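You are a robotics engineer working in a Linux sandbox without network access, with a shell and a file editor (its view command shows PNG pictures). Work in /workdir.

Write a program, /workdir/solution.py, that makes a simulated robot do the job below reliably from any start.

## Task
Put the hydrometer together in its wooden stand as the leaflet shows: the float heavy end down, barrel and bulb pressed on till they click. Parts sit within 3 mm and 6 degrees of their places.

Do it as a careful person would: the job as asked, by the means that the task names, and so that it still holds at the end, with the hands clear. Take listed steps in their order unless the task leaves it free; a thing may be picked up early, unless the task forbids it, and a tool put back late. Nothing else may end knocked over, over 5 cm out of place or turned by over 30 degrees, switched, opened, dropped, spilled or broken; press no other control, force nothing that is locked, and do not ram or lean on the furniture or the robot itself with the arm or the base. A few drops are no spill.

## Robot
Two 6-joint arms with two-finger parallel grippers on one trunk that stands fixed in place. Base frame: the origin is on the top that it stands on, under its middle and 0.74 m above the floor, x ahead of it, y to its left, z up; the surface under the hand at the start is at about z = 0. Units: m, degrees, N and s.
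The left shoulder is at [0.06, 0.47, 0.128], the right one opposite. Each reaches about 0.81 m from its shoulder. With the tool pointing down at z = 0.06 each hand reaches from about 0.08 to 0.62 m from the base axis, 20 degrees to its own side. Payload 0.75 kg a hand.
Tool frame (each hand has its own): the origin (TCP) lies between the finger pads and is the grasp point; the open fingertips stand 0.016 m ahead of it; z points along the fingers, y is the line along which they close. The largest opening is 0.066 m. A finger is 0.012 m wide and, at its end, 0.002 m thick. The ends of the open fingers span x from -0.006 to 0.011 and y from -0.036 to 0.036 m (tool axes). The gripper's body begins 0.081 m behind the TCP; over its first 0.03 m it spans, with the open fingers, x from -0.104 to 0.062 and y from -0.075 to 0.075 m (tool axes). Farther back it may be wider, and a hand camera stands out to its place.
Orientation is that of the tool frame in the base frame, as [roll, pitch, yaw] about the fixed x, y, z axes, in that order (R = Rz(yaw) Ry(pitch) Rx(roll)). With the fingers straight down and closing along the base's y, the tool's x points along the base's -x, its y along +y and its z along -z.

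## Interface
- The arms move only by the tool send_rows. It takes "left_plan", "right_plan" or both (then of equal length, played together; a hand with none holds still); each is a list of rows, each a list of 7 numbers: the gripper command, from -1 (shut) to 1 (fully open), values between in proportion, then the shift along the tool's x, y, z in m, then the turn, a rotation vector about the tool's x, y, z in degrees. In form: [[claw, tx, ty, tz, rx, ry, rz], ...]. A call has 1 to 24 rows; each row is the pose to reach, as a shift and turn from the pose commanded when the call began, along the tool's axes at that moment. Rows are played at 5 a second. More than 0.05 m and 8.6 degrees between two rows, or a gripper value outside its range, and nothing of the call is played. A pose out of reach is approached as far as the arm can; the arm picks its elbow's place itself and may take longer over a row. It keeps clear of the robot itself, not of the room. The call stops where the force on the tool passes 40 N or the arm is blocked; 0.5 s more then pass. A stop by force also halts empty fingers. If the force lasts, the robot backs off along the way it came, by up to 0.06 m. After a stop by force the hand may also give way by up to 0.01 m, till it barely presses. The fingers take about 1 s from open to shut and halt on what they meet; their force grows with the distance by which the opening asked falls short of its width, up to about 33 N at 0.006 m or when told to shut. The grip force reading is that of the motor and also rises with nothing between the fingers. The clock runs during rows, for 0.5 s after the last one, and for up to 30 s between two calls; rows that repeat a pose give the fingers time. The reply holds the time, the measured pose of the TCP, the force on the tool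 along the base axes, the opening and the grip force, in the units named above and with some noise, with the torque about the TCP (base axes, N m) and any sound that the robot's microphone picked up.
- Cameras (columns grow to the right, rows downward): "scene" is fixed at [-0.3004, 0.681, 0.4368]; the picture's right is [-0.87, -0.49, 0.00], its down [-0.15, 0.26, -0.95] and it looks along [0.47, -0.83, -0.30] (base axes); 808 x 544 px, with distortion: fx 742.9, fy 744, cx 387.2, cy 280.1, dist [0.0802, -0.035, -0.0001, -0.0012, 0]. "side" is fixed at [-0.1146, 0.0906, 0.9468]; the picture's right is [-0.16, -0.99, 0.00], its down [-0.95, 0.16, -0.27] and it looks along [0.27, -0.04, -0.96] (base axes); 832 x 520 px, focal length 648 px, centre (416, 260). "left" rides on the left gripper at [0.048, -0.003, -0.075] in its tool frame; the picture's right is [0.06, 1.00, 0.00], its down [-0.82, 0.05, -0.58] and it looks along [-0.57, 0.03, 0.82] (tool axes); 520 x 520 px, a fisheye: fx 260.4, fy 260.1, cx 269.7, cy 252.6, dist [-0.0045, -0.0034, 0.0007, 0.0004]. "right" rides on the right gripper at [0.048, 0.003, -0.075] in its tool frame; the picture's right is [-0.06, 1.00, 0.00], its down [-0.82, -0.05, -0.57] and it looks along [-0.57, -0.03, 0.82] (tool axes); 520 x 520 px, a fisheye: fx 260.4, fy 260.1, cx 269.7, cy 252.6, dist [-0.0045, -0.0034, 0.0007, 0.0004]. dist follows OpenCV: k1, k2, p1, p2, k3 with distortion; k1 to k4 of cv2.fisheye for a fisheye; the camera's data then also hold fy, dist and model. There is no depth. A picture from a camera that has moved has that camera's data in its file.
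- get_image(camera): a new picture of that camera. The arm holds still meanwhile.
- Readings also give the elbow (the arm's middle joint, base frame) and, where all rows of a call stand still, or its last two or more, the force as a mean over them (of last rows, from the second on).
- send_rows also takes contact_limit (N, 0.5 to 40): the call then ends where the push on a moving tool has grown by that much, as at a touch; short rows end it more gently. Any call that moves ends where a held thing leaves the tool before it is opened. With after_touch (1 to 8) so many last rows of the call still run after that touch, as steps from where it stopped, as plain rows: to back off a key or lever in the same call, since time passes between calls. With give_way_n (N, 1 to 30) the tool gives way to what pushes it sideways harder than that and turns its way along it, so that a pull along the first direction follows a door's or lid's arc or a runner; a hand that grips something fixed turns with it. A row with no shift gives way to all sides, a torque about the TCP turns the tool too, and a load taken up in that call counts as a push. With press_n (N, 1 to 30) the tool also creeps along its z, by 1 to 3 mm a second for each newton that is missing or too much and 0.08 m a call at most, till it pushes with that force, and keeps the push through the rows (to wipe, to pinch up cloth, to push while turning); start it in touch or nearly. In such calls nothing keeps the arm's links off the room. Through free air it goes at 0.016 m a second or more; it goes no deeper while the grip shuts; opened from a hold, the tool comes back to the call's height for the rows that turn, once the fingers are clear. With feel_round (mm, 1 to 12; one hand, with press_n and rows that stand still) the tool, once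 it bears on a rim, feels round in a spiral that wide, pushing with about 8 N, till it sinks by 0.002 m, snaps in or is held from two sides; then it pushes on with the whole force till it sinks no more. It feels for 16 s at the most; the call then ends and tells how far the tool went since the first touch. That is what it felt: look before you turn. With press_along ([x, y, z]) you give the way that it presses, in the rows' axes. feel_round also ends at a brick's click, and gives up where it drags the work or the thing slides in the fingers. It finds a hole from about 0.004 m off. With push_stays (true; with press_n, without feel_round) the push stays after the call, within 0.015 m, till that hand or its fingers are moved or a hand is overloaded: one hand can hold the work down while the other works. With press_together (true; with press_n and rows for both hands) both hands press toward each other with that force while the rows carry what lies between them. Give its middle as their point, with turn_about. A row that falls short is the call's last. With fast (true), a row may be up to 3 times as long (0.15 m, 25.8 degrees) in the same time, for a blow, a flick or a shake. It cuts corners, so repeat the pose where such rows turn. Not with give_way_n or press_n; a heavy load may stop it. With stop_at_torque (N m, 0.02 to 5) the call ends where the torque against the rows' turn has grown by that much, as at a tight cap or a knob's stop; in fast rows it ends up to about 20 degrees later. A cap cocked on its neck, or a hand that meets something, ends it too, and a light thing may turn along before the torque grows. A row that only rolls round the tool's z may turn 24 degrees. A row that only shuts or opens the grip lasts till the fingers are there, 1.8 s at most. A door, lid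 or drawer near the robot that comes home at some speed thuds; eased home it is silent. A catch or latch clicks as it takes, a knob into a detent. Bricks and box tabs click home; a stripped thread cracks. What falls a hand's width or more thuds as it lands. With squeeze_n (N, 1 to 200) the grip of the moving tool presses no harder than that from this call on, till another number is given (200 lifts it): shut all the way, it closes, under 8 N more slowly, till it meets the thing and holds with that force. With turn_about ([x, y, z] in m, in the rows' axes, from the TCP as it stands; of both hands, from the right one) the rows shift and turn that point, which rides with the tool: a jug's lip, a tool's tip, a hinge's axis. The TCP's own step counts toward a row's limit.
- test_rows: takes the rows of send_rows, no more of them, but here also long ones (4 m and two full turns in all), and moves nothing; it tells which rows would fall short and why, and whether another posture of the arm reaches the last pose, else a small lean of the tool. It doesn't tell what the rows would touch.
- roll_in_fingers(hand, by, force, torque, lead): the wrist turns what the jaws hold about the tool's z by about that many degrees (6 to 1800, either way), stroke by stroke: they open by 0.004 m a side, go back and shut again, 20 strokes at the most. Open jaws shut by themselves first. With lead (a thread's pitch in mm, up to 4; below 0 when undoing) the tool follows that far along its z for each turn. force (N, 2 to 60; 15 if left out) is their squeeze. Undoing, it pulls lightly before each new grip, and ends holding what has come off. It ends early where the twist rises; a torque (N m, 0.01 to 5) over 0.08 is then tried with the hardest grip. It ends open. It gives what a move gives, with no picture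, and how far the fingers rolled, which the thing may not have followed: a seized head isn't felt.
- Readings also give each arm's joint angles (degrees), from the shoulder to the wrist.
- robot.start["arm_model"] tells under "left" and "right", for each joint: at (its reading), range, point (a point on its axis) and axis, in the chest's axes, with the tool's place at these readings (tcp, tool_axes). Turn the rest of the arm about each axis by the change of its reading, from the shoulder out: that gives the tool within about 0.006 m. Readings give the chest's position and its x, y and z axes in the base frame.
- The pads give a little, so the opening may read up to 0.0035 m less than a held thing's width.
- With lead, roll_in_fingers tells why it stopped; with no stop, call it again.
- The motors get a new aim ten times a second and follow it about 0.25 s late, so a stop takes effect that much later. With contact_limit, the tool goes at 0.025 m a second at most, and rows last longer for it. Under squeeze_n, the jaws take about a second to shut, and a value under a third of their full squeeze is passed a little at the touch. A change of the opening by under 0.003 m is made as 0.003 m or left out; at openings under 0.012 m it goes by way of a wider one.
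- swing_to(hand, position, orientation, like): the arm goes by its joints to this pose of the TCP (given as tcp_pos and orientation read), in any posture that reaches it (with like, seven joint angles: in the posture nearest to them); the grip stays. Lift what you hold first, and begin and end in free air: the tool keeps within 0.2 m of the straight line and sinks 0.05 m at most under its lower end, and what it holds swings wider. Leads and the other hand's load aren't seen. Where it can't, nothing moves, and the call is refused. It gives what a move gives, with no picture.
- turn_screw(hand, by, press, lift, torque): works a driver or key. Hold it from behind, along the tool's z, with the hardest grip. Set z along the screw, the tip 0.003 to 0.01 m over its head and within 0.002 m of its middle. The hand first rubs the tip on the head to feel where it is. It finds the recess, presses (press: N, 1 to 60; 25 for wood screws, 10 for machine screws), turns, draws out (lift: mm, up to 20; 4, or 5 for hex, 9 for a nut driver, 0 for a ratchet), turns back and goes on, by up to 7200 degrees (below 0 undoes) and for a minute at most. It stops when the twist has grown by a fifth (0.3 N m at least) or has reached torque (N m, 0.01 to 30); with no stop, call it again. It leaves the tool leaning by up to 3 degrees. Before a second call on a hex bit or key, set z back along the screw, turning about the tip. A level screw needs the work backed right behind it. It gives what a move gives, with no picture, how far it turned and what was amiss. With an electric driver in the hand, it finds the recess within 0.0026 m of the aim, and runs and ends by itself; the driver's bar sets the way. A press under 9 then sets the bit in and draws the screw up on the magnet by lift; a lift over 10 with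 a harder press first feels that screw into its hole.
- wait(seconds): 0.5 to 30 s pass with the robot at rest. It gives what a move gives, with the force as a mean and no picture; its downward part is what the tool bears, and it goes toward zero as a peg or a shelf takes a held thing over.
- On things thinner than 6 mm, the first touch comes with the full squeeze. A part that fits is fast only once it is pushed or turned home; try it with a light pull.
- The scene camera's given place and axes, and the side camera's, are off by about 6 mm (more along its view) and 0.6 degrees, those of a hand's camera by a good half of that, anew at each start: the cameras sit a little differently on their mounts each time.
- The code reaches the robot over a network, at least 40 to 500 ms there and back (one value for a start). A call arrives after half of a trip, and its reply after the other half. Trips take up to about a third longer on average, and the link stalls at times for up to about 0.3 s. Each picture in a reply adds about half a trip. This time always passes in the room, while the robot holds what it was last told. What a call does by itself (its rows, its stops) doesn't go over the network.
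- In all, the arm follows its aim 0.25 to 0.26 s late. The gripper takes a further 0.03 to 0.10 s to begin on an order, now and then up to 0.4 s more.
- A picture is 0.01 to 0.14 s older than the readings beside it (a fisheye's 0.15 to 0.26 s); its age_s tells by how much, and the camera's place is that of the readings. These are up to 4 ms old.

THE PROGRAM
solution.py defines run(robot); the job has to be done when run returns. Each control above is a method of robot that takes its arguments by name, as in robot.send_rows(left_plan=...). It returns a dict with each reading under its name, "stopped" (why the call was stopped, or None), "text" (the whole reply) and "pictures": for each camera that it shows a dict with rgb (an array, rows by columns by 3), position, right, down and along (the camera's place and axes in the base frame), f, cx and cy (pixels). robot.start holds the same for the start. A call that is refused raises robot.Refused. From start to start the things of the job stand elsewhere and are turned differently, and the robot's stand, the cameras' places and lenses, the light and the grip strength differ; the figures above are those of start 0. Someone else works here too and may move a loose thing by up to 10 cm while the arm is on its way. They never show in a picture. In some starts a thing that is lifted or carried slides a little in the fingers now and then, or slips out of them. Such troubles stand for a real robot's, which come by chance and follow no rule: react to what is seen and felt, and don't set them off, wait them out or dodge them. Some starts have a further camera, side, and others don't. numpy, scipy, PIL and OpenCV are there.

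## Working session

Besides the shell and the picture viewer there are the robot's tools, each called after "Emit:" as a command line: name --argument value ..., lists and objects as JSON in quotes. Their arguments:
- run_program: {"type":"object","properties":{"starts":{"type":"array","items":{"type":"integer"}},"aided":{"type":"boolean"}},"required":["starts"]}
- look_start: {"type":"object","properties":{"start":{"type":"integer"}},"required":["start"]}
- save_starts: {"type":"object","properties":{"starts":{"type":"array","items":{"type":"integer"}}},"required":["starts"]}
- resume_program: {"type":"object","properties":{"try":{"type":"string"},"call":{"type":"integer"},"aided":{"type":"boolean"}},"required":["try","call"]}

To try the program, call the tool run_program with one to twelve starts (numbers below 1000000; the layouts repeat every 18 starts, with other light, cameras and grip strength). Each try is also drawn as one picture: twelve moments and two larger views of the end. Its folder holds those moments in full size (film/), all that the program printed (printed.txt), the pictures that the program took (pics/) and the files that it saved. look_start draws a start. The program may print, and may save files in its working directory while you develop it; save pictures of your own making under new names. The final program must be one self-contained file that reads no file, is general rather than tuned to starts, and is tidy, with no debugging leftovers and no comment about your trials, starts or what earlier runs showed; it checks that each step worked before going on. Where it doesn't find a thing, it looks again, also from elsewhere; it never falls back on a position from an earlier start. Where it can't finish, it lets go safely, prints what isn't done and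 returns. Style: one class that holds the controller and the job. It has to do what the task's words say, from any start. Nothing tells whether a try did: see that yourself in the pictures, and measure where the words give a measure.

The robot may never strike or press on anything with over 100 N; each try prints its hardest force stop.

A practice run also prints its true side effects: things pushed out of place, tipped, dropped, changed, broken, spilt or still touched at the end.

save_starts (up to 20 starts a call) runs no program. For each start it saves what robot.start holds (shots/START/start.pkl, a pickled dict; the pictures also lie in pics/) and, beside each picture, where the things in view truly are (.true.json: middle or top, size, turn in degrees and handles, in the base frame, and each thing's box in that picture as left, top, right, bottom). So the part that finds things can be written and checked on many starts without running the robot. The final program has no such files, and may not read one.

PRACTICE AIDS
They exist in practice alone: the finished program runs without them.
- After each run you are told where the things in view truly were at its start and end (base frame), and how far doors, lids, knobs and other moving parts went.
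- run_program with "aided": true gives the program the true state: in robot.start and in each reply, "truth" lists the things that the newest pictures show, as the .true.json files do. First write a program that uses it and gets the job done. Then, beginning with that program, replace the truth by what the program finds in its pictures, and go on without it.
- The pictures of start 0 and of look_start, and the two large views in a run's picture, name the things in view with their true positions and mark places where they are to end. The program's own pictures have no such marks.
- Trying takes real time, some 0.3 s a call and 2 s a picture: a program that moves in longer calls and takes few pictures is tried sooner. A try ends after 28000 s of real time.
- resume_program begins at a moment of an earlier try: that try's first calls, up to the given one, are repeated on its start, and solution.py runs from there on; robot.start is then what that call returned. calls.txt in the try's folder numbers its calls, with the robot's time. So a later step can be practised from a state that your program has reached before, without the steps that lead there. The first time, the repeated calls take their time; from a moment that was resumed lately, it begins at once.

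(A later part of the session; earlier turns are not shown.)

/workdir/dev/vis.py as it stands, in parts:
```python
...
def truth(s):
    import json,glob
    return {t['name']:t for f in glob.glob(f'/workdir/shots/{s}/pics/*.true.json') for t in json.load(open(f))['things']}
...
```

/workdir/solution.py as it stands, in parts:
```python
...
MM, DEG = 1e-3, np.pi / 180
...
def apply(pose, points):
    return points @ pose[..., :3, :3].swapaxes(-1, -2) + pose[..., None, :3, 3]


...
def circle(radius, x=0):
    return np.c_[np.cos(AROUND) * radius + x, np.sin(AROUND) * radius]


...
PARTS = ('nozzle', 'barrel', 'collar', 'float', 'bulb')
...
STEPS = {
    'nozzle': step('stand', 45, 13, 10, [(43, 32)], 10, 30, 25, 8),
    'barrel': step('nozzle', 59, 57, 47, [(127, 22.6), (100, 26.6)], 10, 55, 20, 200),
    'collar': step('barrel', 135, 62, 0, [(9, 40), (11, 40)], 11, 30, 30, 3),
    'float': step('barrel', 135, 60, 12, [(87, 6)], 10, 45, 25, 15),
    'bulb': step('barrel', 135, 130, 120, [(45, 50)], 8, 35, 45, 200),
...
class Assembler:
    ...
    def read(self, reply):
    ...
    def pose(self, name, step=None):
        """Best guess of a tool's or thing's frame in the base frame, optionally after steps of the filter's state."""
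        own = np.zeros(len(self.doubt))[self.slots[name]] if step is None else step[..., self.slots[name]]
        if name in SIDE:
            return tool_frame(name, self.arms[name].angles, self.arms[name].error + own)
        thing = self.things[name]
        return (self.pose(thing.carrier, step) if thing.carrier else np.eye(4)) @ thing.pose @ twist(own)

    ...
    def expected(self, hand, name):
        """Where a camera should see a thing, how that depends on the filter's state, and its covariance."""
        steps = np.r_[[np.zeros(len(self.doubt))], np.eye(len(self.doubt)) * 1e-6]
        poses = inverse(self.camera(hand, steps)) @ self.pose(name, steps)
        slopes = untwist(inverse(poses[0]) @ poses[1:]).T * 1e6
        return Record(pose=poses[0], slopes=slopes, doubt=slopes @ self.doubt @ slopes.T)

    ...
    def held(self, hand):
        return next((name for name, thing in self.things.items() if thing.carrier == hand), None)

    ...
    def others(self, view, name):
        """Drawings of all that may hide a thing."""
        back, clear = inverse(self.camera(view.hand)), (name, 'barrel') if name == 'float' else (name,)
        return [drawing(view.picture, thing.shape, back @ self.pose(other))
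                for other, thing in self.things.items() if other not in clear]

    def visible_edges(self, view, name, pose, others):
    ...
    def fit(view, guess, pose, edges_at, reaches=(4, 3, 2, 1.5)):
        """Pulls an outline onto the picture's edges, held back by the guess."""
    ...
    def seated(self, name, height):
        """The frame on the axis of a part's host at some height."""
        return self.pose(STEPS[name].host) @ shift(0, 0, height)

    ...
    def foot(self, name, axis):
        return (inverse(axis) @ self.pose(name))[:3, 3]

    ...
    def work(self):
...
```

```bash
cd /workdir && sed -n 290,540p src/d_class.py
```

```text
    def detect(self, view, name):
        """Looks for a thing anywhere in the picture. If it is not there, what was believed before stands."""
        before = dict(self.things), self.doubt.copy()
        others, trials, finds = self.others(view, name), [], []
        for pose, wobble in self.trial_poses(view, name):
            guess = self.suppose(view, name, pose, wobble)
            edges = self.visible_edges(view, name, guess.pose, others)
            trials.append((self.search(view, guess, edges, 150)[1] - .01 * wobble, pose, wobble))
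        for score, pose, wobble in sorted(trials, key=lambda trial: -trial[0])[:6]:
            fit = self.match(view, name, others, self.suppose(view, name, pose, wobble), (6, 4, 3, 2, 1.5, 1.5))
            if fit and fit.amount:
                fit.merit, fit.trial, fit.score = fit.support - .008 * wobble - .002 * fit.strain, (pose, wobble), score
                fit.ok = self.convincing(view, name, fit, others)
                self.trace(view, name, fit)
                if fit.ok and fit.merit > (.8 if name in FIXTURES else .65):
                    finds.append((fit.merit, fit, pose, wobble))
        self.things, self.doubt = before
        if finds:
            _, fit, pose, wobble = max(finds, key=lambda find: find[0])
            self.suppose(view, name, pose, wobble)
            self.absorb(self.expected(view.hand, name), fit)
        return bool(finds)

    def locate_leaflet(self, views):
        """Finds the leaflet, if it stands in front where the arms pass, as a sloping white sheet in all views."""
        best = np.array([.35, 0, -90 * DEG])
        for scale in (1, .3, .1):
            draws = best + self.random.uniform(-1, 1, (2000, 3)) * scale * (.13, .3, 45 * DEG)
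            poses = shift(draws[:, X], draws[:, Y], 0) @ turn(Z, draws[:, 2])
            on, off = (np.hstack([lookup(view.paints, project(view.picture, apply(inverse(view.camera) @ poses, probes)))
                                  for view in views]) for probes in (ON_SHEET, OFF_SHEET))
            sheets = (on == WHITE).sum(1) - 3 * (on == TABLE).sum(1)
            winner = np.argmax(sheets - 3 * (off == WHITE).sum(1) + (off == TABLE).sum(1))
            best = draws[winner]
        print_colour = 0
        for view in views:
            labels = render(view.hidden, [drawing(view.picture, MODELS['leaflet'], inverse(view.camera) @ poses[winner])])
            print_colour += ((labels % 16 == WHITE) & (view.paints == RED)).sum()
        if sheets[winner] > 0 and print_colour > 100:
            self.assume('leaflet', poses[winner], np.zeros(6))

    def trace(self, *a):
        pass

    def look(self, hand, wanted=()):
        """Takes a picture and tracks all that is known. Wanted things that are not where they were are sought."""
        view, seen = self.take_view(hand), {}
        for name in (*FIXTURES, *PARTS):
            seen[name] = self.track(view, name) if name in self.things else False
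            if seen[name] is False and name in wanted:
                seen[name] = self.detect(view, name)
        view.seen, view.camera = seen, self.camera(hand)
        return view

    # ------------------------------------------------------------ planning

    def angles_for(self, hand, tool):
        """The joint readings at which the tool truly has these poses."""
        angles = ideal_angles(hand, tool)
        for _ in range(3):
            slip = inverse(tool_frame(hand, angles, self.arms[hand].error)) @ tool_frame(hand, angles)
            angles = ideal_angles(hand, tool @ slip)
        return angles

    def obstacles(self, hand, ignore=()):
        solids = ROOM + MAST + ARM_FEET
        for name, thing in self.things.items():
            if name not in ignore and thing.carrier != hand:
                solids += placed(self.pose(name), MODELS[name].solids)
        other, = set(SIDE) - {hand}
        frames = joint_frames(other, self.parking(other))
        return solids + placed(frames[2], [drum(55, -50, 350)]) + placed(frames[5], [box(210, 170, -250, 20, -35)])

    def cargo_balls(self, name, grip):
        balls = []
        for solid in placed(grip, MODELS[name].solids):
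            radius, half = solid.half
            size = min(radius, half)
            ring = np.r_[circle(radius - size)[::6], [(0, 0)]] if radius > size else np.zeros((1, 2))
            spots = np.array([(*xy, z) for xy in ring for z in np.linspace(size - half, half - size, int(half / size) + 1)])
            balls += [(*spot, size) for spot in apply(solid.pose, spots)]
        return np.array(balls)

    def clearance(self, hand, angles, opening, solids, cargo=np.zeros((0, 4)), finger_solids=None):
        """Least gap between the arm and anything else. The fingers need less room than the rest."""
        _, shoulder, elbow, _, _, tool = joint_frames(hand, angles, self.arms[hand].error)
        links = ((tool, HAND_BALLS), (elbow, FOREARM_BALLS), (shoulder, UPPER_ARM_BALLS))
        centres = np.concatenate([apply(pose, balls[:, :3]) for pose, balls in links], -2)
        gaps = [distance(solids, centres) - np.concatenate([balls[:, 3] for _, balls in links]) - 4 * MM]
        tips = np.r_[finger_balls(opening), cargo]
        gaps.append(distance(solids if finger_solids is None else finger_solids, apply(tool, tips[:, :3])) - tips[:, 3])
        outer = np.r_[HAND_BALLS[HAND_BALLS[:, X] != 0], tips[::6]]
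        for link, solid in ((shoulder, drum(45, 0, 320)), (elbow, drum(22, 0, 270))):
            own = distance([solid], apply(inverse(link) @ tool, outer[:, :3])) - outer[:, 3]
            gaps.append(np.where(own > 0, np.inf, own))
        return np.concatenate(gaps, -1).min(-1)

    def room_at(self, hand, tools, *surroundings, **options):
        """Joint readings for tool poses, and the clearance there: minus infinity where the arm cannot go."""
        angles = self.angles_for(hand, tools)
        usable = joint_room(hand, angles) > 0
        gaps = np.full(usable.shape, -np.inf)
        if usable.any():
            gaps[usable] = self.clearance(hand, angles[usable], *surroundings, **options)
        return angles, gaps

    def spaced(self, hand, start, end, step=.03):
        """Postures from start (left out) to end, close enough together to be rows."""
        tools = tool_frame(hand, np.linspace(start, end, 13))
        moves = untwist(inverse(tools[:-1]) @ tools[1:])
        count = 12 * max(length(moves[:, :3]).max() / step, length(moves[:, 3:]).max() / (step * 240 * DEG))
        return np.linspace(start, end, int(count) + 2)[1:]

    def route(self, hand, goal):
        """Postures to pass through on the way to a goal, well clear of everything."""
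        arm, solids, name = self.arms[hand], self.obstacles(hand), self.held(hand)
        cargo = self.cargo_balls(name, self.things[name].pose) if name else np.zeros((0, 4))
        ends = np.array([arm.angles, goal])
        end_gaps = self.clearance(hand, ends, arm.opening, solids, cargo)
        end_tools = tool_frame(hand, ends, arm.error)

        def free(start, end):
            path = self.spaced(hand, start, end, .015)
            gone = length(tool_frame(hand, path, arm.error)[:, None, :3, 3] - end_tools[:, :3, 3])
            needed = np.minimum((end_gaps - 2 * MM + .15 * gone).min(1), 20 * MM)
            return (self.clearance(hand, path, arm.opening, solids, cargo) > needed).all()

        if free(*ends):
            return [goal]
        offsets = self.random.normal(size=(150, 1, 3)) * .04 + np.linspace(.02, .22, 150)[:, None, None] * (0, 0, 1)
        vias = self.angles_for(hand, shift(*np.moveaxis(offsets, -1, 0)) @ end_tools).reshape(-1, 6)
        blend = self.random.random((len(vias), 1))
        vias = np.r_[vias, vias * blend + self.random.permutation(vias) * (1 - blend)]
        vias = vias[joint_room(hand, vias) > 0]
        vias = vias[self.clearance(hand, vias, arm.opening, solids, cargo) > 22 * MM]
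        costs = [length((vias - end) * (3, 3, 2, 1, 1, .4)) for end in ends]
        for via in vias[np.argsort(costs[0] + costs[1])[:25]]:
            if free(ends[0], via) and free(via, goal):
                return [via, goal]
        exits = [[via for via in vias[np.argsort(cost)[:60:2]] if free(end, via)][::3] for end, cost in zip(ends, costs)]
        for first in exits[0]:
            for second in exits[1]:
                if free(first, second):
                    return [first, second, goal]
        raise Trouble('there is no free way for the %s arm' % hand)

    # ------------------------------------------------------------ moving

    def play(self, hand, aims, **options):
        """Sends joint aims as rows. False if the arm was stopped or fell short."""
        arm = self.arms[hand]
        for first in range(0, len(aims), 24):
            batch = aims[first:first + 24]
            moves = untwist(inverse(tool_frame(hand, arm.aim)) @ tool_frame(hand, batch))
            rows = np.c_[np.full(len(batch), arm.claw), moves[:, :3], moves[:, 3:] / DEG].tolist()
            reply = self.robot.send_rows(**{hand + '_plan': rows}, **options)
            self.read(reply)
            if reply['stopped'] or any('out of reach' in key for key in reply):
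                arm.aim = arm.angles.copy()
                return False
            arm.aim = batch[-1]
        return True

    def follow(self, hand, path, **options):
        """Leads each joint by its sag and friction so that it comes to rest on the path's end, and learns the sag."""
        arm = self.arms[hand]
        before, wanted = arm.angles, path[-1] - arm.angles
        lead = np.where(np.abs(wanted) > .04 * DEG, arm.sag + np.sign(wanted) * FRICTION, arm.aim - arm.angles - wanted)
        if not self.play(hand, np.r_[path, path[-1:]] + lead, **options):
            raise Trouble('the %s arm was held up' % hand)
        lag, moved = arm.aim - arm.angles, arm.angles - before
        arm.sag += .6 * (np.abs(moved) > .2 * DEG) * (lag - np.sign(moved) * FRICTION - arm.sag)
        arm.sag = np.clip(arm.sag, lag - FRICTION, lag + FRICTION)

    def travel(self, hand, goal):
        for via in self.route(hand, goal):
            self.follow(hand, self.spaced(hand, self.arms[hand].angles, via))

    def glide(self, hand, tool, step=.008, **options):
        """Moves the tool along a straight line."""
        start = self.pose(hand)
        move = untwist(inverse(start) @ tool)
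        count = int(max(length(move[:3]) / step, length(move[3:]) / (3 * DEG))) + 1
        path = self.angles_for(hand, start @ twist(np.linspace(0, 1, count + 1)[1:, None] * move))
        if joint_room(hand, path).min() < -.9 * DEG:
            raise Trouble('the %s arm cannot reach that far' % hand)
        self.follow(hand, path, **options)

    def nudge(self, hand, move):
        """A short shift of the aim, which is the steadiest way to place the tool."""
        shares = np.r_[np.linspace(0, 1, int(length(move) / (4 * MM)) + 2)[1:], 1]
        aims = ideal_angles(hand, shift(*np.outer(move, shares)) @ tool_frame(hand, self.arms[hand].aim))
        if not self.play(hand, aims):
            raise Trouble('the %s arm was held up' % hand)

    def swing(self, hand, angles):
        """A move by the joints, which also makes the robot's own aim known."""
        arm, tool, sign = self.arms[hand], tool_frame(hand, angles), -SIDE[hand]
        like = np.insert(angles * [sign, 1, 1, sign, 1, sign], 2, 0) / DEG
        orientation = Rotation.from_matrix(tool[:3, :3]).as_euler('xyz', degrees=True)
        self.read(self.robot.swing_to(hand=hand, position=tool[:3, 3].tolist(), orientation=orientation.tolist(),
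                                      like=like.tolist()))
        arm.aim, arm.sag = angles, np.zeros(6)

    def set_opening(self, hand, opening, **options):
        arm = self.arms[hand]
        arm.claw = float(np.clip(2 * opening / OPENING - 1, -1, 1))
        for _ in range(5):
            before = arm.opening
            self.play(hand, np.array([arm.aim] * 2), **options)
            if min(abs(arm.opening - before), abs(arm.opening - opening) / 10) < .3 * MM:
                break

    @staticmethod
    def parking(hand):
        return ideal_angles(hand, shift(.33, .43 * SIDE[hand], .3) @ pointing(0, 0))

    def wake(self):
        """Lifts both hands above the leaflet and takes them to their own sides."""
        for hand, arm in self.arms.items():
            parking = self.parking(hand)
            for goal in (np.r_[arm.angles[0], parking[1:5], arm.angles[5]], parking):
                self.follow(hand, self.spaced(hand, arm.angles, goal))
            self.swing(hand, parking)

    def view_spot(self, hands, spot, reach, lean, azimuth=None):
        """Takes a hand to where its camera has a spot in sight, and returns that hand."""
        grid = np.meshgrid(np.arange(0, 360, 15) * DEG, np.arange(-20, 70, 10) * DEG, reach * np.array([.8, 1, 1.3]))
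        azimuths, leans, reaches = (values.ravel() for values in grid)
        tools = shift(*spot) @ pointing(azimuths, leans) @ shift(0, 0, -reaches)
        choices = []
        for hand in hands:
            angles, gaps = self.room_at(hand, tools, OPENING, self.obstacles(hand) + [HEADROOM])
            costs = (np.abs(leans - lean) + 2 * np.abs(np.log(reaches / reach)) + np.where(gaps > 20 * MM, 0, np.inf)
                     + .05 * length(angles - self.arms[hand].angles))
            if azimuth is not None:
                costs += 1 - np.cos(azimuths - azimuth)
            choices.append((costs.min(), hand, angles[costs.argmin()]))
        cost, hand, angles = min(choices, key=lambda choice: choice[0])
        if cost == np.inf:
            raise Trouble('no camera can be brought there')
        self.engage(hand)
        self.travel(hand, angles)
        if self.arms[hand].claw < 1 and not self.held(hand):
            self.set_opening(hand, OPENING)
        return hand

    def engage(self, hand):
        other, = set(SIDE) - {hand}
        if length(self.arms[other].angles - self.parking(other)) > 10 * DEG:
            self.travel(other, self.parking(other))
```

```bash
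cd /workdir && cat src/e_job.py
```

```text
    # ------------------------------------------------------------ finding things

    def survey(self):
        views = []
        for hand, side in SIDE.items():
            for x, y, azimuth in ((.19, .25, -90), (.19, .04, -90), (.2, .15, 0)):
                self.view_spot([hand], (x, y * side, 0), .27, 0, azimuth * side * DEG)
                views.append(self.look(hand, [name for name in SIGNS if name not in RACKS]))
        self.locate_leaflet(views)
        for name in ('stand', *PARTS):
            if name not in self.things:
                self.find(name)

    def forget(self, name):
        if name in self.things:
            self.last_seen[name] = self.pose(name)[:3, 3] * (1, 1, 0)
            del self.things[name]

    def find(self, name):
        """Looks for a thing where it is likeliest to be, and then all over the workplace."""
        self.forget(name)
        likely = [self.last_seen[name]] if name in self.last_seen else []
        if RACKS.get(name) in self.things:
            likely.append(self.pose(RACKS[name])[:3, 3] + (0, 0, .08))
        grid = np.array([(x, y, 0) for x in (.04, .19, .34) for y in np.linspace(-.34, .34, 5)])
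        grid = grid[np.argsort(length(grid - (likely or grid)[0]))]
        for count, spot in enumerate([*likely, *likely, *likely, *grid, *grid]):
            azimuth = (180 + 70 * (0, 1, -1)[count % 3]) * DEG
            hand = self.view_spot(SIDE, spot, .16 if name in RACKS else .2, 30 * DEG, azimuth)
            if self.look(hand, [name]).seen[name]:
                return
        raise Trouble('the %s is nowhere to be seen' % name)

    # ------------------------------------------------------------ choosing a grip

    def seated(self, name, height):
        """The frame on the axis of a part's host at some height."""
        return self.pose(STEPS[name].host) @ shift(0, 0, height)

    @staticmethod
    def tightness(gaps, rooms):
        return np.where(gaps > 0, 0, np.inf) + 3 * (np.exp(-np.abs(gaps) / (5 * MM)) + np.exp(-np.abs(rooms) / (2 * DEG)))

    def way_costs(self, hand, ways, *surroundings, **options):
        """How awkward it is to pass through each of some sequences of tool poses (the first axis runs along them)."""
        gaps, rooms = np.full(ways.shape[1:-2], np.inf), np.full(ways.shape[1:-2], np.inf)
        for tools in ways:
            left = gaps > 0
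            angles, gap = self.room_at(hand, tools[left], *surroundings, **options)
            gaps[left], rooms[left] = np.minimum(gaps[left], gap), np.minimum(rooms[left], joint_room(hand, angles))
        return self.tightness(gaps, rooms)

    def place_options(self, hand, name, grips, opening):
        """For each grip (the tool in the part's axes), the best turn about the host's axis, and what that costs."""
        task, turns = STEPS[name], turn(Z, np.arange(0, 360, 10) * DEG)
        heights = task.seat if name in SNAPPING else task.release, task.entry + 25 * MM
        ways = np.array([self.seated(name, height) @ turns @ grips[:, None] for height in heights])
        costs = self.way_costs(hand, ways, opening, self.obstacles(hand, (name,)), finger_solids=ROOM)
        forearm = joint_frames(hand, ideal_angles(hand, ways[0]))[3]
        levers = np.cross(ways[0, ..., :3, 3] - forearm[..., :3, 3], (0, 0, 1))
        costs += np.abs((levers * forearm[..., :3, Z]).sum(-1)) * (12 if name in SNAPPING else 3)
        return turns[costs.argmin(1)], costs.min(1)

    def spins(self, name, pose):
        """Turns about a part's axis at which the fingers may close on it."""
        if name == 'collar':
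            return turn(Z, np.arange(0, 360, 60) * DEG)
        return turn(Z, np.arctan2(pose[Z, Y], pose[Z, X]) + np.arange(0, 360, 10) * DEG)

    def choose_grip(self, name, pose, direct=True):
        """The hand and grip that best suit where the part lies and, if direct, also where it has to go."""
        task, choice = STEPS[name], Record(cost=np.inf)
        leans = (np.arange(0, 105, 5) if direct else np.arange(-150, 151, 10)) * DEG
        for hand in SIDE:
            solids = self.obstacles(hand, (name,))
            for rank, (height, width) in enumerate(task.grips):
                for opening in np.minimum(width + np.array([20, 10]) * MM, OPENING):
                    grips = shift(0, 0, height) @ pointing(0, leans) @ inverse(task.pad)
                    costs = np.abs(leans - task.lean) * (2 if direct else .3) + .3 * rank + (opening < width + 12 * MM)
                    if direct:
                        costs += self.place_options(hand, name, grips, opening)[1]
                    hopeful = costs < choice.cost
                    grips, costs = self.spins(name, pose) @ grips[hopeful, None], costs[hopeful, None]
                    tools = pose @ grips
                    ways = np.array([tools, tools @ shift(0, 0, -.02), tools @ shift(0, 0, -.05),
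                                     shift(0, 0, task.lift) @ tools])
                    costs = costs + 5 * tools[..., Z, Y] ** 2 + self.way_costs(
                        hand, ways, opening, solids + placed(pose, MODELS[name].solids), finger_solids=solids)
                    if costs.size and costs.min() < choice.cost:
                        best = np.unravel_index(costs.argmin(), costs.shape)
                        choice = Record(cost=costs[best], hand=hand, grip=grips[best], width=width, opening=opening)
        return choice

    # ------------------------------------------------------------ taking and leaving a part

    def hover(self, name):
        """Brings an open hand before a part and makes sure that the part is still as it was. Returns the grip."""
        for _ in range(6):
            if name not in self.things:
                self.find(name)
            thing, pose = self.things[name], self.pose(name)
            choice = self.choose_grip(name, pose)
            if choice.cost > AWKWARD:
                choice = min(choice, self.choose_grip(name, pose, False), key=lambda one: one.cost + 4 * (one is not choice))
            if choice.cost == np.inf:
                self.forget(name)
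                continue
            self.engage(choice.hand)
            self.set_opening(choice.hand, choice.opening)
            self.travel(choice.hand, self.angles_for(choice.hand, pose @ choice.grip @ shift(0, 0, -.05)))
            if not self.look(choice.hand, [name]).seen[name]:
                self.forget(name)
            elif self.things[name] is thing and np.abs(untwist(inverse(pose) @ self.pose(name))[3:]).max() < 8 * DEG:
                return choice
        raise Trouble('the %s cannot be gripped where it is' % name)

    def grasp(self, name, squeeze):
        choice = self.hover(name)
        hand, arm = choice.hand, self.arms[choice.hand]
        self.glide(hand, self.pose(name) @ choice.grip @ shift(0, 0, -.02))
        if self.look(hand).seen[name] is False:
            raise Trouble('the %s has moved' % name)
        for _ in range(4):
            miss = (self.pose(name) @ choice.grip - self.pose(hand))[:3, 3]
            if length(miss) < MM:
                break
            self.nudge(hand, miss if length(miss) < 6 * MM else miss * .8)
        if self.look(hand).seen[name] is False:
            raise Trouble('the %s has moved' % name)
        arm.wide = choice.opening
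        self.set_opening(hand, 0, squeeze_n=squeeze)
        if not .55 * choice.width < arm.opening < choice.width + 5 * MM:
            raise Trouble('the fingers did not close on the %s' % name)
        part = inverse(self.pose(hand)) @ self.pose(name)
        self.assume(name, part, spread(1, 2, 1, 2, 2, 2), hand)
        arm.shut = arm.opening
        if name in SOFT:
            self.things[name].shapes.append(squashed(MODELS[name], part[Y, :3], min(1, (arm.shut + MM) / choice.width)))
        return hand

    def check_hold(self, hand, name):
        """Measures anew how a part sits in the fingers, and how its host stands."""
        if self.arms[hand].opening < .6 * self.arms[hand].shut:
            raise Trouble('the %s has slipped out' % name)
        if self.look(hand).seen[name] is False:
            raise Trouble('the %s is not seen in the fingers' % name)

    def pick(self, name):
        hand = self.grasp(name, STEPS[name].squeeze)
        self.glide(hand, shift(0, 0, STEPS[name].lift) @ self.pose(hand), .005)
        self.loosen(name, spread(.5, .5, .5, 1, 2, 1))
        self.check_hold(hand, name)
        return hand

    def let_go(self, hand):
        """Opens the fingers and draws them back. What they held is taken to stay about where it was."""
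        name = self.held(hand)
        if name:
            self.assume(name, self.pose(name), spread(3, 3, 3, 4, 4, 4))
        self.set_opening(hand, self.arms[hand].wide)
        self.glide(hand, self.pose(hand) @ shift(0, 0, -.06))

    def set_down(self, hand, name):
        """Lays the held part on a free spot, so that it can be taken with a better grip."""
        grip, solids = inverse(self.things[name].pose), self.obstacles(hand)
        spots = np.array([(x, y * SIDE[hand], 0) for x in np.arange(.1, .33, .03) for y in np.arange(0, .33, .03)])
        spots = spots[np.argsort(-distance(solids[1:], spots + (0, 0, 5 * MM)))[:24]]
        rests = np.array([rest.poses[0] for rest in SIGNS[name].rests if rest.wobble < 5 or name == 'nozzle'])
        rests = (rests[:, None] @ turn(Z, np.arange(0, 360, 5) * DEG)).reshape(-1, 4, 4)
        rests = rests[np.abs((rests @ grip)[:, Z, Y]) < .35]
        rests = rests[np.argsort((rests @ grip)[:, Z, Z])[:6]]
        middle = np.array([[0, 0, SIGNS[name].mark[0, Z] / (2 if name in RACKS else 1)]])
        rests = shift(*(apply(rests, middle)[:, 0] * (-1, -1, 0)).T) @ rests
        poses = shift(*spots.T)[:, None, None] @ turn(Z, np.arange(0, 360, 20) * DEG)[:, None] @ rests
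        poses = poses.reshape(-1, 4, 4)
        ways = np.array([poses @ grip, shift(0, 0, .04) @ poses @ grip, poses @ grip @ shift(0, 0, -.06)])
        costs = self.way_costs(hand, ways, self.arms[hand].wide, solids) + self.random.random(len(poses))
        best = Record(cost=np.inf)
        for index in np.argsort(costs)[:min(20, np.isfinite(costs).sum())]:
            cost = costs[index] + min(self.choose_grip(name, poses[index]).cost, 20)
            if cost < best.cost:
                best = Record(cost=cost, pose=poses[index])
            if cost < 3.5:
                break
        if best.cost == np.inf:
            raise Trouble('there is no place to put the %s down' % name)
        self.travel(hand, self.angles_for(hand, shift(0, 0, .04) @ best.pose @ grip))
        self.look(hand)
        self.glide(hand, shift(0, 0, 10 * MM) @ best.pose @ inverse(self.things[name].pose))
        self.lower(hand, name, best.pose, -2 * MM)
        self.let_go(hand)
        self.look(hand, [name])

    # ------------------------------------------------------------ putting a part in its place

    def aligned(self, name, seat):
        """The tool's pose that has the held part's axis on that of a frame, with its foot at the origin."""
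        part = self.pose(name)
        swing = Rotation.align_vectors([seat[:3, Z]], [part[:3, Z]])[0].as_matrix()
        return frame(swing @ part[:3, :3], seat[:3, 3]) @ inverse(self.things[name].pose)

    def foot(self, name, axis):
        return (inverse(axis) @ self.pose(name))[:3, 3]

    def lower(self, hand, name, axis, end, stride=2 * MM):
        """Lowers the held part step by step, steering its foot along a frame's z axis. False if it meets something."""
        arm, foot = self.arms[hand], self.foot(name, axis)
        behind, free = 0, np.inf
        while foot[Z] > end:
            drop = min(stride, max(foot[Z] - end, 2 * MM))
            self.nudge(hand, axis[:3, :3] @ np.r_[-foot[:2], -drop])
            before, foot = foot, self.foot(name, axis)
            behind = max(0, behind + drop - before[Z] + foot[Z])
            if before[Z] - foot[Z] > .7 * drop:
                behind, free = behind / 2, arm.force[Z]
            if behind > 9 * MM or behind > 3.5 * MM and arm.force[Z] > free + 3.5:
                return False
        return True

    def shaken(self):
        """A touch may have tilted what already stands in the stand."""
        for name, thing in self.things.items():
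            if thing.carrier in MODELS:
                self.loosen(name, WOBBLE * (.3 if name == 'nozzle' else 1))

    def enter(self, hand, name):
        """Brings the held part's foot into its host. After each touch on the rim it lifts, looks and aims anew."""
        task = STEPS[name]
        for offset in PECKS:
            self.glide(hand, self.aligned(name, self.seated(name, task.entry + 14 * MM)))
            for end in (task.entry + 5 * MM, max(task.release, task.entry - 5 * MM)):
                self.check_hold(hand, name)
                outward = unit((inverse(self.seated(name, 0)) @ self.camera(hand))[:2, 3])
                axis = self.seated(name, 0) @ turn(Z, np.arctan2(outward[Y], outward[X])) @ shift(*offset, 0)
                if not self.lower(hand, name, axis, end):
                    break
            else:
                return
            self.shaken()
        raise Trouble('the %s does not go in' % name)

    def press(self, hand, name):
        """Pushes harder and harder until the joint clicks, each joint aimed so that the push stays straight."""
        arm, seat = self.arms[hand], self.seated(name, STEPS[name].seat)
        goal = self.angles_for(hand, self.aligned(name, seat))
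        eased, free = goal + arm.sag, arm.force[Z]
        for force in range(-3, 31, 3):
            aim = eased - jacobian(hand, goal)[Z] * force / STIFFNESS
            pushed = self.play(hand, np.linspace(arm.aim, aim, 4)[[1, 2, 3, 3]])
            if 'snap' in self.heard or not pushed or self.foot(name, seat)[Z] < -4 * MM or arm.force[Z] > 33:
                break
        self.play(hand, np.linspace(arm.aim, arm.angles + arm.sag, 3)[[1, 2, 2]])
        return 'snap' in self.heard

    def insert(self, hand, name):
        task, grip = STEPS[name], inverse(self.things[name].pose)
        spins, costs = self.place_options(hand, name, grip[None], self.arms[hand].wide)
        if costs[0] == np.inf:
            return self.set_down(hand, name)
        self.travel(hand, self.angles_for(hand, self.seated(name, task.entry + 25 * MM) @ spins[0] @ grip))
        self.check_hold(hand, name)
        self.heard = ''
        self.enter(hand, name)
        if name not in SNAPPING:
            self.lower(hand, name, self.seated(name, 0), task.release, 5 * MM)
        elif not self.press(hand, name):
            raise Trouble('the %s did not click' % name)
        self.let_go(hand)
        self.shaken()
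        self.confirm(hand, name)

    def confirm(self, hand, name):
        """Checks, from elsewhere too if need be, that a part sits in its place. If not, it counts as loose again."""
        task, left = STEPS[name], self.things[name].pose
        seat = self.seated(name, task.seat)
        spin = np.arctan2(*(inverse(seat) @ left)[[Y, X], X])
        self.assume(name, shift(0, 0, task.seat) @ turn(Z, spin), spread(1, 1, 1, 1.5, 1.5, 20), task.host)
        for azimuth in (None, 150 * DEG, 210 * DEG, 180 * DEG):
            if azimuth:
                hand = self.view_spot(SIDE, apply(seat, SIGNS[name].mark)[0], .13, 50 * DEG, azimuth)
            if self.look(hand).seen[name] and abs(self.foot(name, self.seated(name, task.seat))[Z]) < 3 * MM:
                self.done.append(name)
                return
        self.assume(name, left, spread(2, 2, 15, 3, 3, 10))
        raise Trouble('the %s is not seen in its place' % name)

    # ------------------------------------------------------------ the job

    def recover(self):
        """After trouble: frees the hands from wherever they are. A part that is still held is kept."""
        for hand, arm in self.arms.items():
            name = self.held(hand)
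            if name:
                self.set_opening(hand, 0)
                if arm.opening < .6 * arm.shut:
                    self.forget(name)
                    self.set_opening(hand, arm.wide)
                else:
                    foot = self.foot(name, self.seated(name, STEPS[name].entry))
                    rise = max(-foot[Z] if length(foot[:2]) < 15 * MM else 0, 0) + 20 * MM
                    self.glide(hand, shift(0, 0, rise) @ self.pose(hand), .005)
            elif self.pose(hand)[Z, 3] < .27:
                self.let_go(hand)
        self.shaken()

    def mount(self, name):
        troubled = False
        for _ in range(10):
            try:
                if troubled:
                    troubled = False
                    self.recover()
                holder = self.things[name].carrier if name in self.things else None
                self.insert(holder or self.pick(name), name)
                if name in self.done:
                    return
            except (Trouble, self.robot.Refused) as trouble:
                print('Trying again:', trouble)
                troubled = True
        raise Trouble('the %s could not be put in' % name)

    def work(self):
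        try:
            self.wake()
            self.survey()
            for name in PARTS:
                self.mount(name)
        except (Trouble, self.robot.Refused) as trouble:
            print('Giving up:', trouble)
        for hand in SIDE:
            self.travel(hand, self.parking(hand))
        missing = [name for name in PARTS if name not in self.done]
        print('Not in place: ' + ', '.join(missing) if missing else 'The hydrometer is assembled.')
```

```bash
cd /workdir && cat dev/t1.py dev/rec.py dev/plan2.py dev/fake.py dev/build.py dev/sheet.py
```

```text
STAND = {2: (.12, -.02), 3: (.12, -.02), 7: (.12, -.02), 8: (.12, -.02), 6: (.13, -.03), 16: (.18, -.08), 17: (.19, .007)}
LAYOUT = 9
MID = dict(nozzle=.0295, barrel=.0675, collar=.007, float=.0475, bulb=.036)


class Debug(Assembler):
    count = 0

    def offsets(self, n):
        return {'barrel': [(1, 0), (-1, 0), (0, 1), (0, -1), (2, 0), (-2, 0), (0, 2), (0, -2)], 'bulb': [(1, 0), (-1, 0), (0, 1), (0, -1), (2, 0), (-2, 0), (0, 2), (0, -2)]}.get(n, []) + [(0, 0)]

    def find(self, n):
        self.robot.get_image(camera='side'); self.robot.get_image(camera='scene')
        t = self.robot.truth[TRUE[n]]; c = t['centre']; print('FIND', n, t)
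        self.tries = getattr(self, 'tries', 0) + 1; assert self.tries < 5
        T = shift(c[0], c[1], max(0, t['foot_top_z'][0])) @ turn(Z, (t['yaw'] + 30 * (n == 'collar')) * DEG)
        if n == 'bulb': T = shift(*c) @ turn(Z, t['yaw'] * DEG) @ turn(Y, -78 * DEG) @ shift(0, 0, -.036)
        self.assume(n, T, spread(2, 2, 1, 1, 1, 15))

    def look(self, hand):
        v = super().look(hand); R = self.robot; self.count += 1
        im = cv2.resize((255 * (v.picture['rgb'][:, :, ::-1] / 255.) ** .7).astype(np.uint8), None, fx=2, fy=2, interpolation=cv2.INTER_CUBIC)
        for n in self.things:
            e = self.visible_edges(v, n, self.expected(hand, n).pose, self.others(v, n))
            for u in e.pixels[e.shown]: cv2.circle(im, tuple(int(a * 16) for a in (u + .5) * 2 - .5), 14, (255, 0, 255) if v.seen[n] else (0, 0, 255), -1, shift=4)
        cv2.imwrite('look%02d.jpg' % self.count, im)
        print('\nL%d c%d %s' % (self.count, len(R.calls), hand[0]), ' '.join(n[:3] + {True: '+', False: '-'}[s] for n, s in v.seen.items() if s is not None), end=' ')
        n = self.held(hand)
        if n and TRUE[n] in R.truth:
            t = R.truth[TRUE[n]]; T = self.pose(n)
            print('err', np.round((apply(T, np.array([[0, 0, MID[n]]]))[0] - t['centre']) / MM, 1), 'tilt', round(np.degrees(np.arccos(T[2, 2])), 1), t['tilt'], np.round(self.things[n].pose[:3, 3] / MM, 1), end=' ')
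        R.views.append(dict(hand=hand, picture=v.picture, camera=self.camera(hand), poses={n: self.pose(n) for n in self.things}, truth=dict(R.truth), opening=self.arms[hand].opening, held=n, tool=self.pose(hand)))
        return v


def run(robot):
    R = Recorder(robot); R.views = []; A = Debug(R)
    try:
        for n, t in TRUE.items():
            if t not in R.truth: print('no', t); continue
            t = R.truth[t]; c = t['centre']; T = shift(c[0], c[1], max(0, t['foot_top_z'][0])) @ turn(Z, (t['yaw'] + 30 * (n == 'collar')) * DEG)
            if n == 'leaflet': T = shift(c[0], c[1], 0) @ turn(Z, t['yaw'] * DEG) @ shift(0, -.0965, 0)
            if n == 'bulb': T = shift(*c) @ turn(Z, t['yaw'] * DEG) @ turn(Y, -78 * DEG) @ shift(0, 0, -.036)
            A.assume(n, T, spread(2, 2, 0, 0, 0, 1) if 'rack' in n else spread(10, 10, 0, 0, 0, 3) if n == 'leaflet' else spread(2, 2, 1, 1, 1, 15) if n != 'bulb' else spread(3, 3, 1, 3, 3, 10))
        s = STAND.get(LAYOUT, (.18, .02)); A.stand = np.r_[s, 0]
        A.assume('stand', shift(*s, 0) @ turn(Z, -90 * DEG), spread(.2, .2, 0, 0, 0, 1))
        A.wake()
        for h in SIDE:
            for y, az in ((.1, 180), (0, -90 * SIDE[h])):
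                A.view_spot([h], (.17, y * SIDE[h], 0), .27, 0, az * DEG); A.look(h)
        for n in PARTS:
            print('=====', n)
            c = A.pick(n); A.insert(c.hand, n, c.opening)
            R.get_image(camera='scene')
    except Exception: traceback.print_exc()
    R.save(views=R.views)


import pickle, time, traceback
np.set_printoptions(precision=2, suppress=True, linewidth=200)
TRUE = {'nozzle': 'rubber nozzle', 'collar': 'yellow collar', 'float': 'striped float', 'barrel': 'clear barrel', 'bulb': 'red rubber bulb',
        'leaflet': 'leaflet', 'short rack': 'drying rack', 'long rack': 'long drying rack'}


class Recorder:
    def __init__(self, robot):
        self.robot, self.start, self.Refused, self.calls = robot, robot.start, robot.Refused, []
        self.truth = {t['name']: t for t in robot.start.get('truth') or []}
        self.time = 0

    def __getattr__(self, name):
        def call(**k):
            r = getattr(self.robot, name)(**k)
            self.calls.append((name, k, r))
            self.time = r.get('time', self.time)
            self.truth.update({t['name']: t for t in r.get('truth') or []})
            odd = [(a, b) for a, b in r.items() if 'allow a turn' not in a and not a.startswith(('left_', 'right_', 'chest', 'text', 'truth', 'pictures', 'stopped', 'time', 'taken', 'stops so'))]
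            if r.get('stopped') or odd:
                print('  !! call', len(self.calls), 't', self.time, r.get('stopped'), odd)
            return r
        return call

    def save(self, **extra):
        pickle.dump(dict(start=self.start, calls=self.calls, **extra), open('rec.pkl', 'wb'))
from fake import *; import time,sys,pickle
def state(s):
    A=make(s); true=dict(A.things); th,arms,D=pickle.load(open('/workdir/v/state%d.pkl'%s,'rb'))
    A.things,A.arms,A.doubt=th,arms,D
    for n,r in RACKS.items():
        d=A.pose(r)[:3,3]-true[r].pose[:3,3]; A.assume(n,shift(*d)@true[n].pose,np.zeros(6))
    for h in SIDE: A.arms[h].angles=A.parking(h); A.arms[h].wide=.066
    return A
if __name__=='__main__':
  for s in map(int,sys.argv[1:]) if sys.argv[1:] else range(18):
    A=state(s); out=[]; t=time.process_time()
    for n in PARTS:
        for direct in (True,False):
            c=A.choose_grip(n,A.pose(n),direct)
            if c.cost<np.inf:
                T=A.pose(n)@c.grip
                out.append('%s%s %s c%.1f l%3.0f az%4.0f o%2.0f'%('' if direct else 'IND ',n[:3],c.hand[0],c.cost,np.degrees(np.arccos(-c.grip[2,2])),np.degrees(np.arctan2(T[1,2],T[0,2])),(c.opening-c.width)/MM))
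                if c.cost<AWKWARD: break
            elif not direct: out.append('%s FAIL'%n)
        A.assume(n,shift(0,0,STEPS[n].seat),np.zeros(6),STEPS[n].host)
    print(s,' | '.join(out),'%.1fs'%(time.process_time()-t))
from core import *
import vis
np.set_printoptions(precision=2, suppress=True, linewidth=200)
TRUE = {'nozzle': 'rubber nozzle', 'collar': 'yellow collar', 'float': 'striped float', 'barrel': 'clear barrel', 'bulb': 'red rubber bulb',
        'leaflet': 'leaflet', 'short rack': 'drying rack', 'long rack': 'long drying rack'}
def true_pose(n,t):
    c = t['centre']; T = shift(c[0], c[1], max(0, t['foot_top_z'][0])) @ turn(Z, t['yaw'] * DEG)
    if n == 'leaflet': T = shift(c[0], c[1], 0) @ turn(Z, t['yaw'] * DEG) @ shift(0, -.0965, 0)
    if n == 'bulb': T = shift(*c) @ turn(Z, t['yaw'] * DEG) @ turn(Y, -78 * DEG) @ shift(0, 0, -.036)
    return T
def layout(s):
    th={}
    for k in (s%18,s%18+18): th.update(vis.truth(k))
    return th
def make(s):
    A=Assembler(Record(start=vis.load(s))); th=layout(s)
    for n,t in TRUE.items():
        if t in th: A.assume(n,true_pose(n,th[t]),np.zeros(6))
    return A
STAND={2:(.12,-.02),3:(.12,-.02),7:(.12,-.02),8:(.12,-.02),6:(.13,-.03),16:(.18,-.08),17:(.19,.007)}
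def stand_pose(s): return shift(*STAND.get(s%18,(.18,.02)),0)@turn(Z,-90*DEG)
"""build.py [tail.py ...]: concatenates src parts (+ dev tails) into solution.py and dev/core.py"""
import sys,glob
core=''.join(open(f).read() for f in sorted(glob.glob('/workdir/src/?_*.py')))
open('/workdir/dev/core.py','w').write(core)
open('/workdir/solution.py','w').write(core+''.join(open('/workdir/dev/'+f).read() for f in sys.argv[1:]))
"""sheet.py RUN n1 n2 ... [crop]: contact sheet of look pictures"""
import sys,cv2,glob,numpy as np; from plot import grid
d=glob.glob('/workdir/runs/%03d_*'%int(sys.argv[1].split(':')[0])+(sys.argv[1].split(':')[1] if ':' in sys.argv[1] else ''))[0]; ims=[]
full='full' in sys.argv
for n in [a for a in sys.argv[2:] if a.isdigit()]:
    im=cv2.imread('%s/look%02d.jpg'%(d,int(n))); im=cv2.resize(im,(660,660),interpolation=cv2.INTER_AREA) if full else im[150:810,210:870].copy()
    cv2.putText(im,n,(5,25),0,.8,(0,255,255),2); ims.append(im)
cv2.imwrite('/workdir/v/a.png',grid(ims,min(3,len(ims)) if len(ims)!=4 else 2))
```

```bash
cd /workdir && cat > src/f_run.py <<'EOF'


def run(robot):
    Assembler(robot).work()
EOF
cat > dev/t3.py <<'EOF'


import pickle, time, traceback, functools
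np.set_printoptions(precision=1, suppress=True, linewidth=200)
TRUE = {'nozzle': 'rubber nozzle', 'collar': 'yellow collar', 'float': 'striped float', 'barrel': 'clear barrel', 'bulb': 'red rubber bulb',
        'leaflet': 'leaflet', 'short rack': 'drying rack', 'long rack': 'long drying rack'}
MID = dict(nozzle=.0295, barrel=.0675, collar=.007, float=.0475, bulb=.036)
LOG = open('log.txt', 'w', buffering=1)


def log(*a, **k):
    print(*a, file=LOG, **k)


class Recorder:
    def __init__(self, robot):
        self.robot, self.start, self.Refused, self.calls = robot, robot.start, robot.Refused, 0
        self.truth = {t['name']: t for t in robot.start.get('truth') or []}
        self.time, self.fresh = 0, {}

    def __getattr__(self, name):
        def call(**k):
            r = getattr(self.robot, name)(**k)
            self.calls += 1
            self.time = r.get('time', self.time)
            if name == 'get_image': self.fresh = {t['name']: t for t in r.get('truth') or []}
            self.truth.update({t['name']: t for t in r.get('truth') or []})
            odd = [(a, b) for a, b in r.items() if 'allow a turn' not in a and not a.startswith(('left_', 'right_', 'chest', 'text', 'truth', 'pictures', 'stopped', 'time', 'taken', 'stops so'))]
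            if r.get('stopped') or odd:
                log('  !! call', self.calls, 't', self.time, r.get('stopped'), odd)
            return r
        return call


class Debug(Assembler):
    count, depth, views, fits = 0, 0, [], {}

    def trace(self, view, name, fit):
        self.fits[name] = '%.2f/%.0f' % (fit.support, fit.strain)

    def look(self, hand, wanted=()):
        self.fits = {}
        before = pickle.dumps((self.things, self.arms, self.doubt, self.done))
        v = super().look(hand, wanted); R = self.robot; self.count += 1
        im = cv2.resize((255 * (v.picture['rgb'][:, :, ::-1] / 255.) ** .7).astype(np.uint8), None, fx=2, fy=2, interpolation=cv2.INTER_CUBIC)
        for n in self.things:
            if n == 'leaflet': continue
            e = self.visible_edges(v, n, self.expected(hand, n).pose, self.others(v, n))
            for u in e.pixels[e.shown]: cv2.circle(im, tuple(int(a * 16) for a in (u + .5) * 2 - .5), 14, (255, 0, 255) if v.seen[n] else (0, 0, 255), -1, shift=4)
        cv2.imwrite('look%02d.jpg' % self.count, im, [cv2.IMWRITE_JPEG_QUALITY, 85])
        pickle.dump(dict(before=before, hand=hand, wanted=wanted, picture=v.picture, truth=R.fresh), open('look%02d.pkl' % self.count, 'wb'))
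        s = ' '.join((n[0] + 'r' if 'rack' in n else n[:3]) + {True: '+', False: '-'}[s] + (self.fits.get(n, '') if n in PARTS else '') for n, s in v.seen.items() if s is not None and (n in self.things or n in wanted))
        n = self.held(hand); extra = ''
        if n and TRUE[n] in R.fresh:
            t = R.fresh[TRUE[n]]; T = self.pose(n); host = STEPS[n].host
            err = apply(T, np.array([[0, 0, MID[n]]]))[0] - t['centre']
            if host in MID and TRUE[host] in R.fresh and host in self.things:
                err = err - (apply(self.pose(host), np.array([[0, 0, MID[host]]]))[0] - R.fresh[TRUE[host]]['centre'])
                extra = ' htilt %.1f/%.1f' % (np.degrees(np.arccos(min(1, self.pose(host)[2, 2]))), R.fresh[TRUE[host]]['tilt'])
            extra = ' err %s tilt %.1f/%.1f' % (err / MM, np.degrees(np.arccos(T[2, 2])), t['tilt']) + extra
        log('  ' * self.depth + 'L%d c%d %s %s%s' % (self.count, R.calls, hand[0], s, extra))
        return v

    def nudge(self, hand, move):
        super().nudge(hand, move)
        n = self.held(hand)
        if n and self.in_enter:
            log('  ' * self.depth + '. foot', self.foot(n, self.seated(n, STEPS[n].entry)) / MM, 'F', self.arms[hand].force)

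    def play(self, hand, aims, **options):
        ok = super().play(hand, aims, **options)
        n = self.held(hand)
        if self.in_press: log('  ' * self.depth + '. tool', self.pose(hand)[:3, 3] / MM, 'foot', self.foot(n, self.seated(n, STEPS[n].seat)) / MM if n else '', 'F', self.arms[hand].force, 'w %.1f' % (self.arms[hand].opening / MM))
        return ok

    def choose_grip(self, name, pose, *a, **k):
        c = super().choose_grip(name, pose, *a, **k)
        if c.cost < np.inf:
            T = pose @ c.grip
            log('  ' * self.depth + 'grip', name, a, c.hand, 'c%.1f lean %.0f az %.0f open %.0f at' % (c.cost, np.degrees(np.arccos(-c.grip[2, 2])), np.degrees(np.arctan2(T[1, 2], T[0, 2])), c.opening / MM), pose[:3, 3] / MM)
        else: log('  ' * self.depth + 'grip', name, a, 'NONE', pose[:3, 3] / MM)
        return c

    in_enter = in_press = False


def traced(name):
    plain = getattr(Debug, name)

    def method(self, *a, **k):
        log('  ' * self.depth + '> %s %s c%d t%.0f' % (name, ' '.join(x for x in a if isinstance(x, str)), self.robot.calls, self.robot.time))
        self.depth += 1; setattr(self, 'in_' + name, True)
        try:
            return plain(self, *a, **k)
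        except Trouble as t:
            if not getattr(t, 'told', 0): log('  ' * self.depth + 'TROUBLE', t, 'c%d' % self.robot.calls); t.told = 1
            raise
        finally:
            self.depth -= 1; setattr(self, 'in_' + name, False)
    setattr(Debug, name, method)


for _name in 'survey find pick set_down insert enter press confirm recover straighten inspect shove tap drag'.split():
    if hasattr(Debug, _name): traced(_name)


def run(robot):
    R = Recorder(robot); A = Debug(R); t = time.process_time()
    try:
        A.work()
    except Exception:
        traceback.print_exc(); traceback.print_exc(file=LOG)
    log('END calls', R.calls, 'time', R.time, 'looks', A.count, 'cpu %.0f' % (time.process_time() - t), A.done)
EOF
python dev/build.py t3.py && python -c "import ast;ast.parse(open('solution.py').read())" && echo ok; du -sh runs; df -h /workdir | tail -1
```

```text
ok
1.1G	runs
/dev/vda        252G  3.8G   78G   5% /
```

Emit:
run_program --starts '[0,9]' --aided true

```text
start 0: the program ran to its end; ended at 975 s after 767 calls; force stops 0; side effects: none; picture: runs/021_start0/film.png
truly, at the start (base frame, m): rubber nozzle middle [0.102, 0.014, 0.03], turned 128.0 degrees; yellow collar middle [0.048, -0.17, 0.007], turned 114.0 degrees; striped float middle [0.16, -0.135, 0.056], turned -90.0 degrees; clear barrel middle [0.229, 0.239, 0.076], turned -126.0 degrees; red rubber bulb middle [0.261, -0.094, 0.023], turned 74.0 degrees; leaflet middle [0.456, -0.037, 0.133], turned -103.0 degrees; drying rack middle [0.203, 0.203, 0.025], turned -126.0 degrees; long drying rack middle [0.16, -0.22, 0.02], turned -90.0 degrees
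truly, at the end (base frame, m): rubber nozzle middle [0.18, 0.02, 0.04], turned -161.0 degrees; yellow collar middle [0.18, 0.019, 0.064], turned 86.0 degrees; striped float middle [0.178, 0.022, 0.117], turned -111.0 degrees; clear barrel middle [0.18, 0.02, 0.125], turned -63.0 degrees; red rubber bulb middle [0.18, 0.02, 0.213], turned -84.0 degrees; drying rack middle [0.202, 0.203, 0.025], turned -125.0 degrees; long drying rack middle [0.16, -0.22, 0.02], turned -90.0 degrees
Trying again: the barrel does not go in
Trying again: the barrel does not go in
Trying again: the barrel does not go in
The hydrometer is assembled.

start 9: the program ran to its end; ended at 489 s after 354 calls; force stops 0; side effects: none; picture: runs/021_start9/film.png
truly, at the start (base frame, m): rubber nozzle middle [0.094, -0.006, 0.03], turned 114.0 degrees; yellow collar middle [0.258, -0.086, 0.007], turned 165.0 degrees; striped float middle [0.128, -0.109, 0.056], turned -98.0 degrees; clear barrel middle [0.146, 0.241, 0.076], turned -115.0 degrees; red rubber bulb middle [0.232, -0.3, 0.023], turned -174.0 degrees; leaflet middle [0.445, 0.012, 0.133], turned -100.0 degrees; drying rack middle [0.127, 0.2, 0.025], turned -115.0 degrees; long drying rack middle [0.116, -0.193, 0.02], turned -98.0 degrees
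truly, at the end (base frame, m): rubber nozzle middle [0.179, 0.02, 0.04], turned 175.0 degrees; yellow collar middle [0.179, 0.021, 0.064], turned -148.0 degrees; striped float middle [0.177, 0.019, 0.117], turned -120.0 degrees; clear barrel middle [0.18, 0.02, 0.125], turned 2.0 degrees; red rubber bulb middle [0.18, 0.02, 0.213], turned -87.0 degrees; drying rack middle [0.126, 0.2, 0.025], turned -115.0 degrees; long drying rack middle [0.116, -0.194, 0.02], turned -98.0 degrees
The hydrometer is assembled.
```

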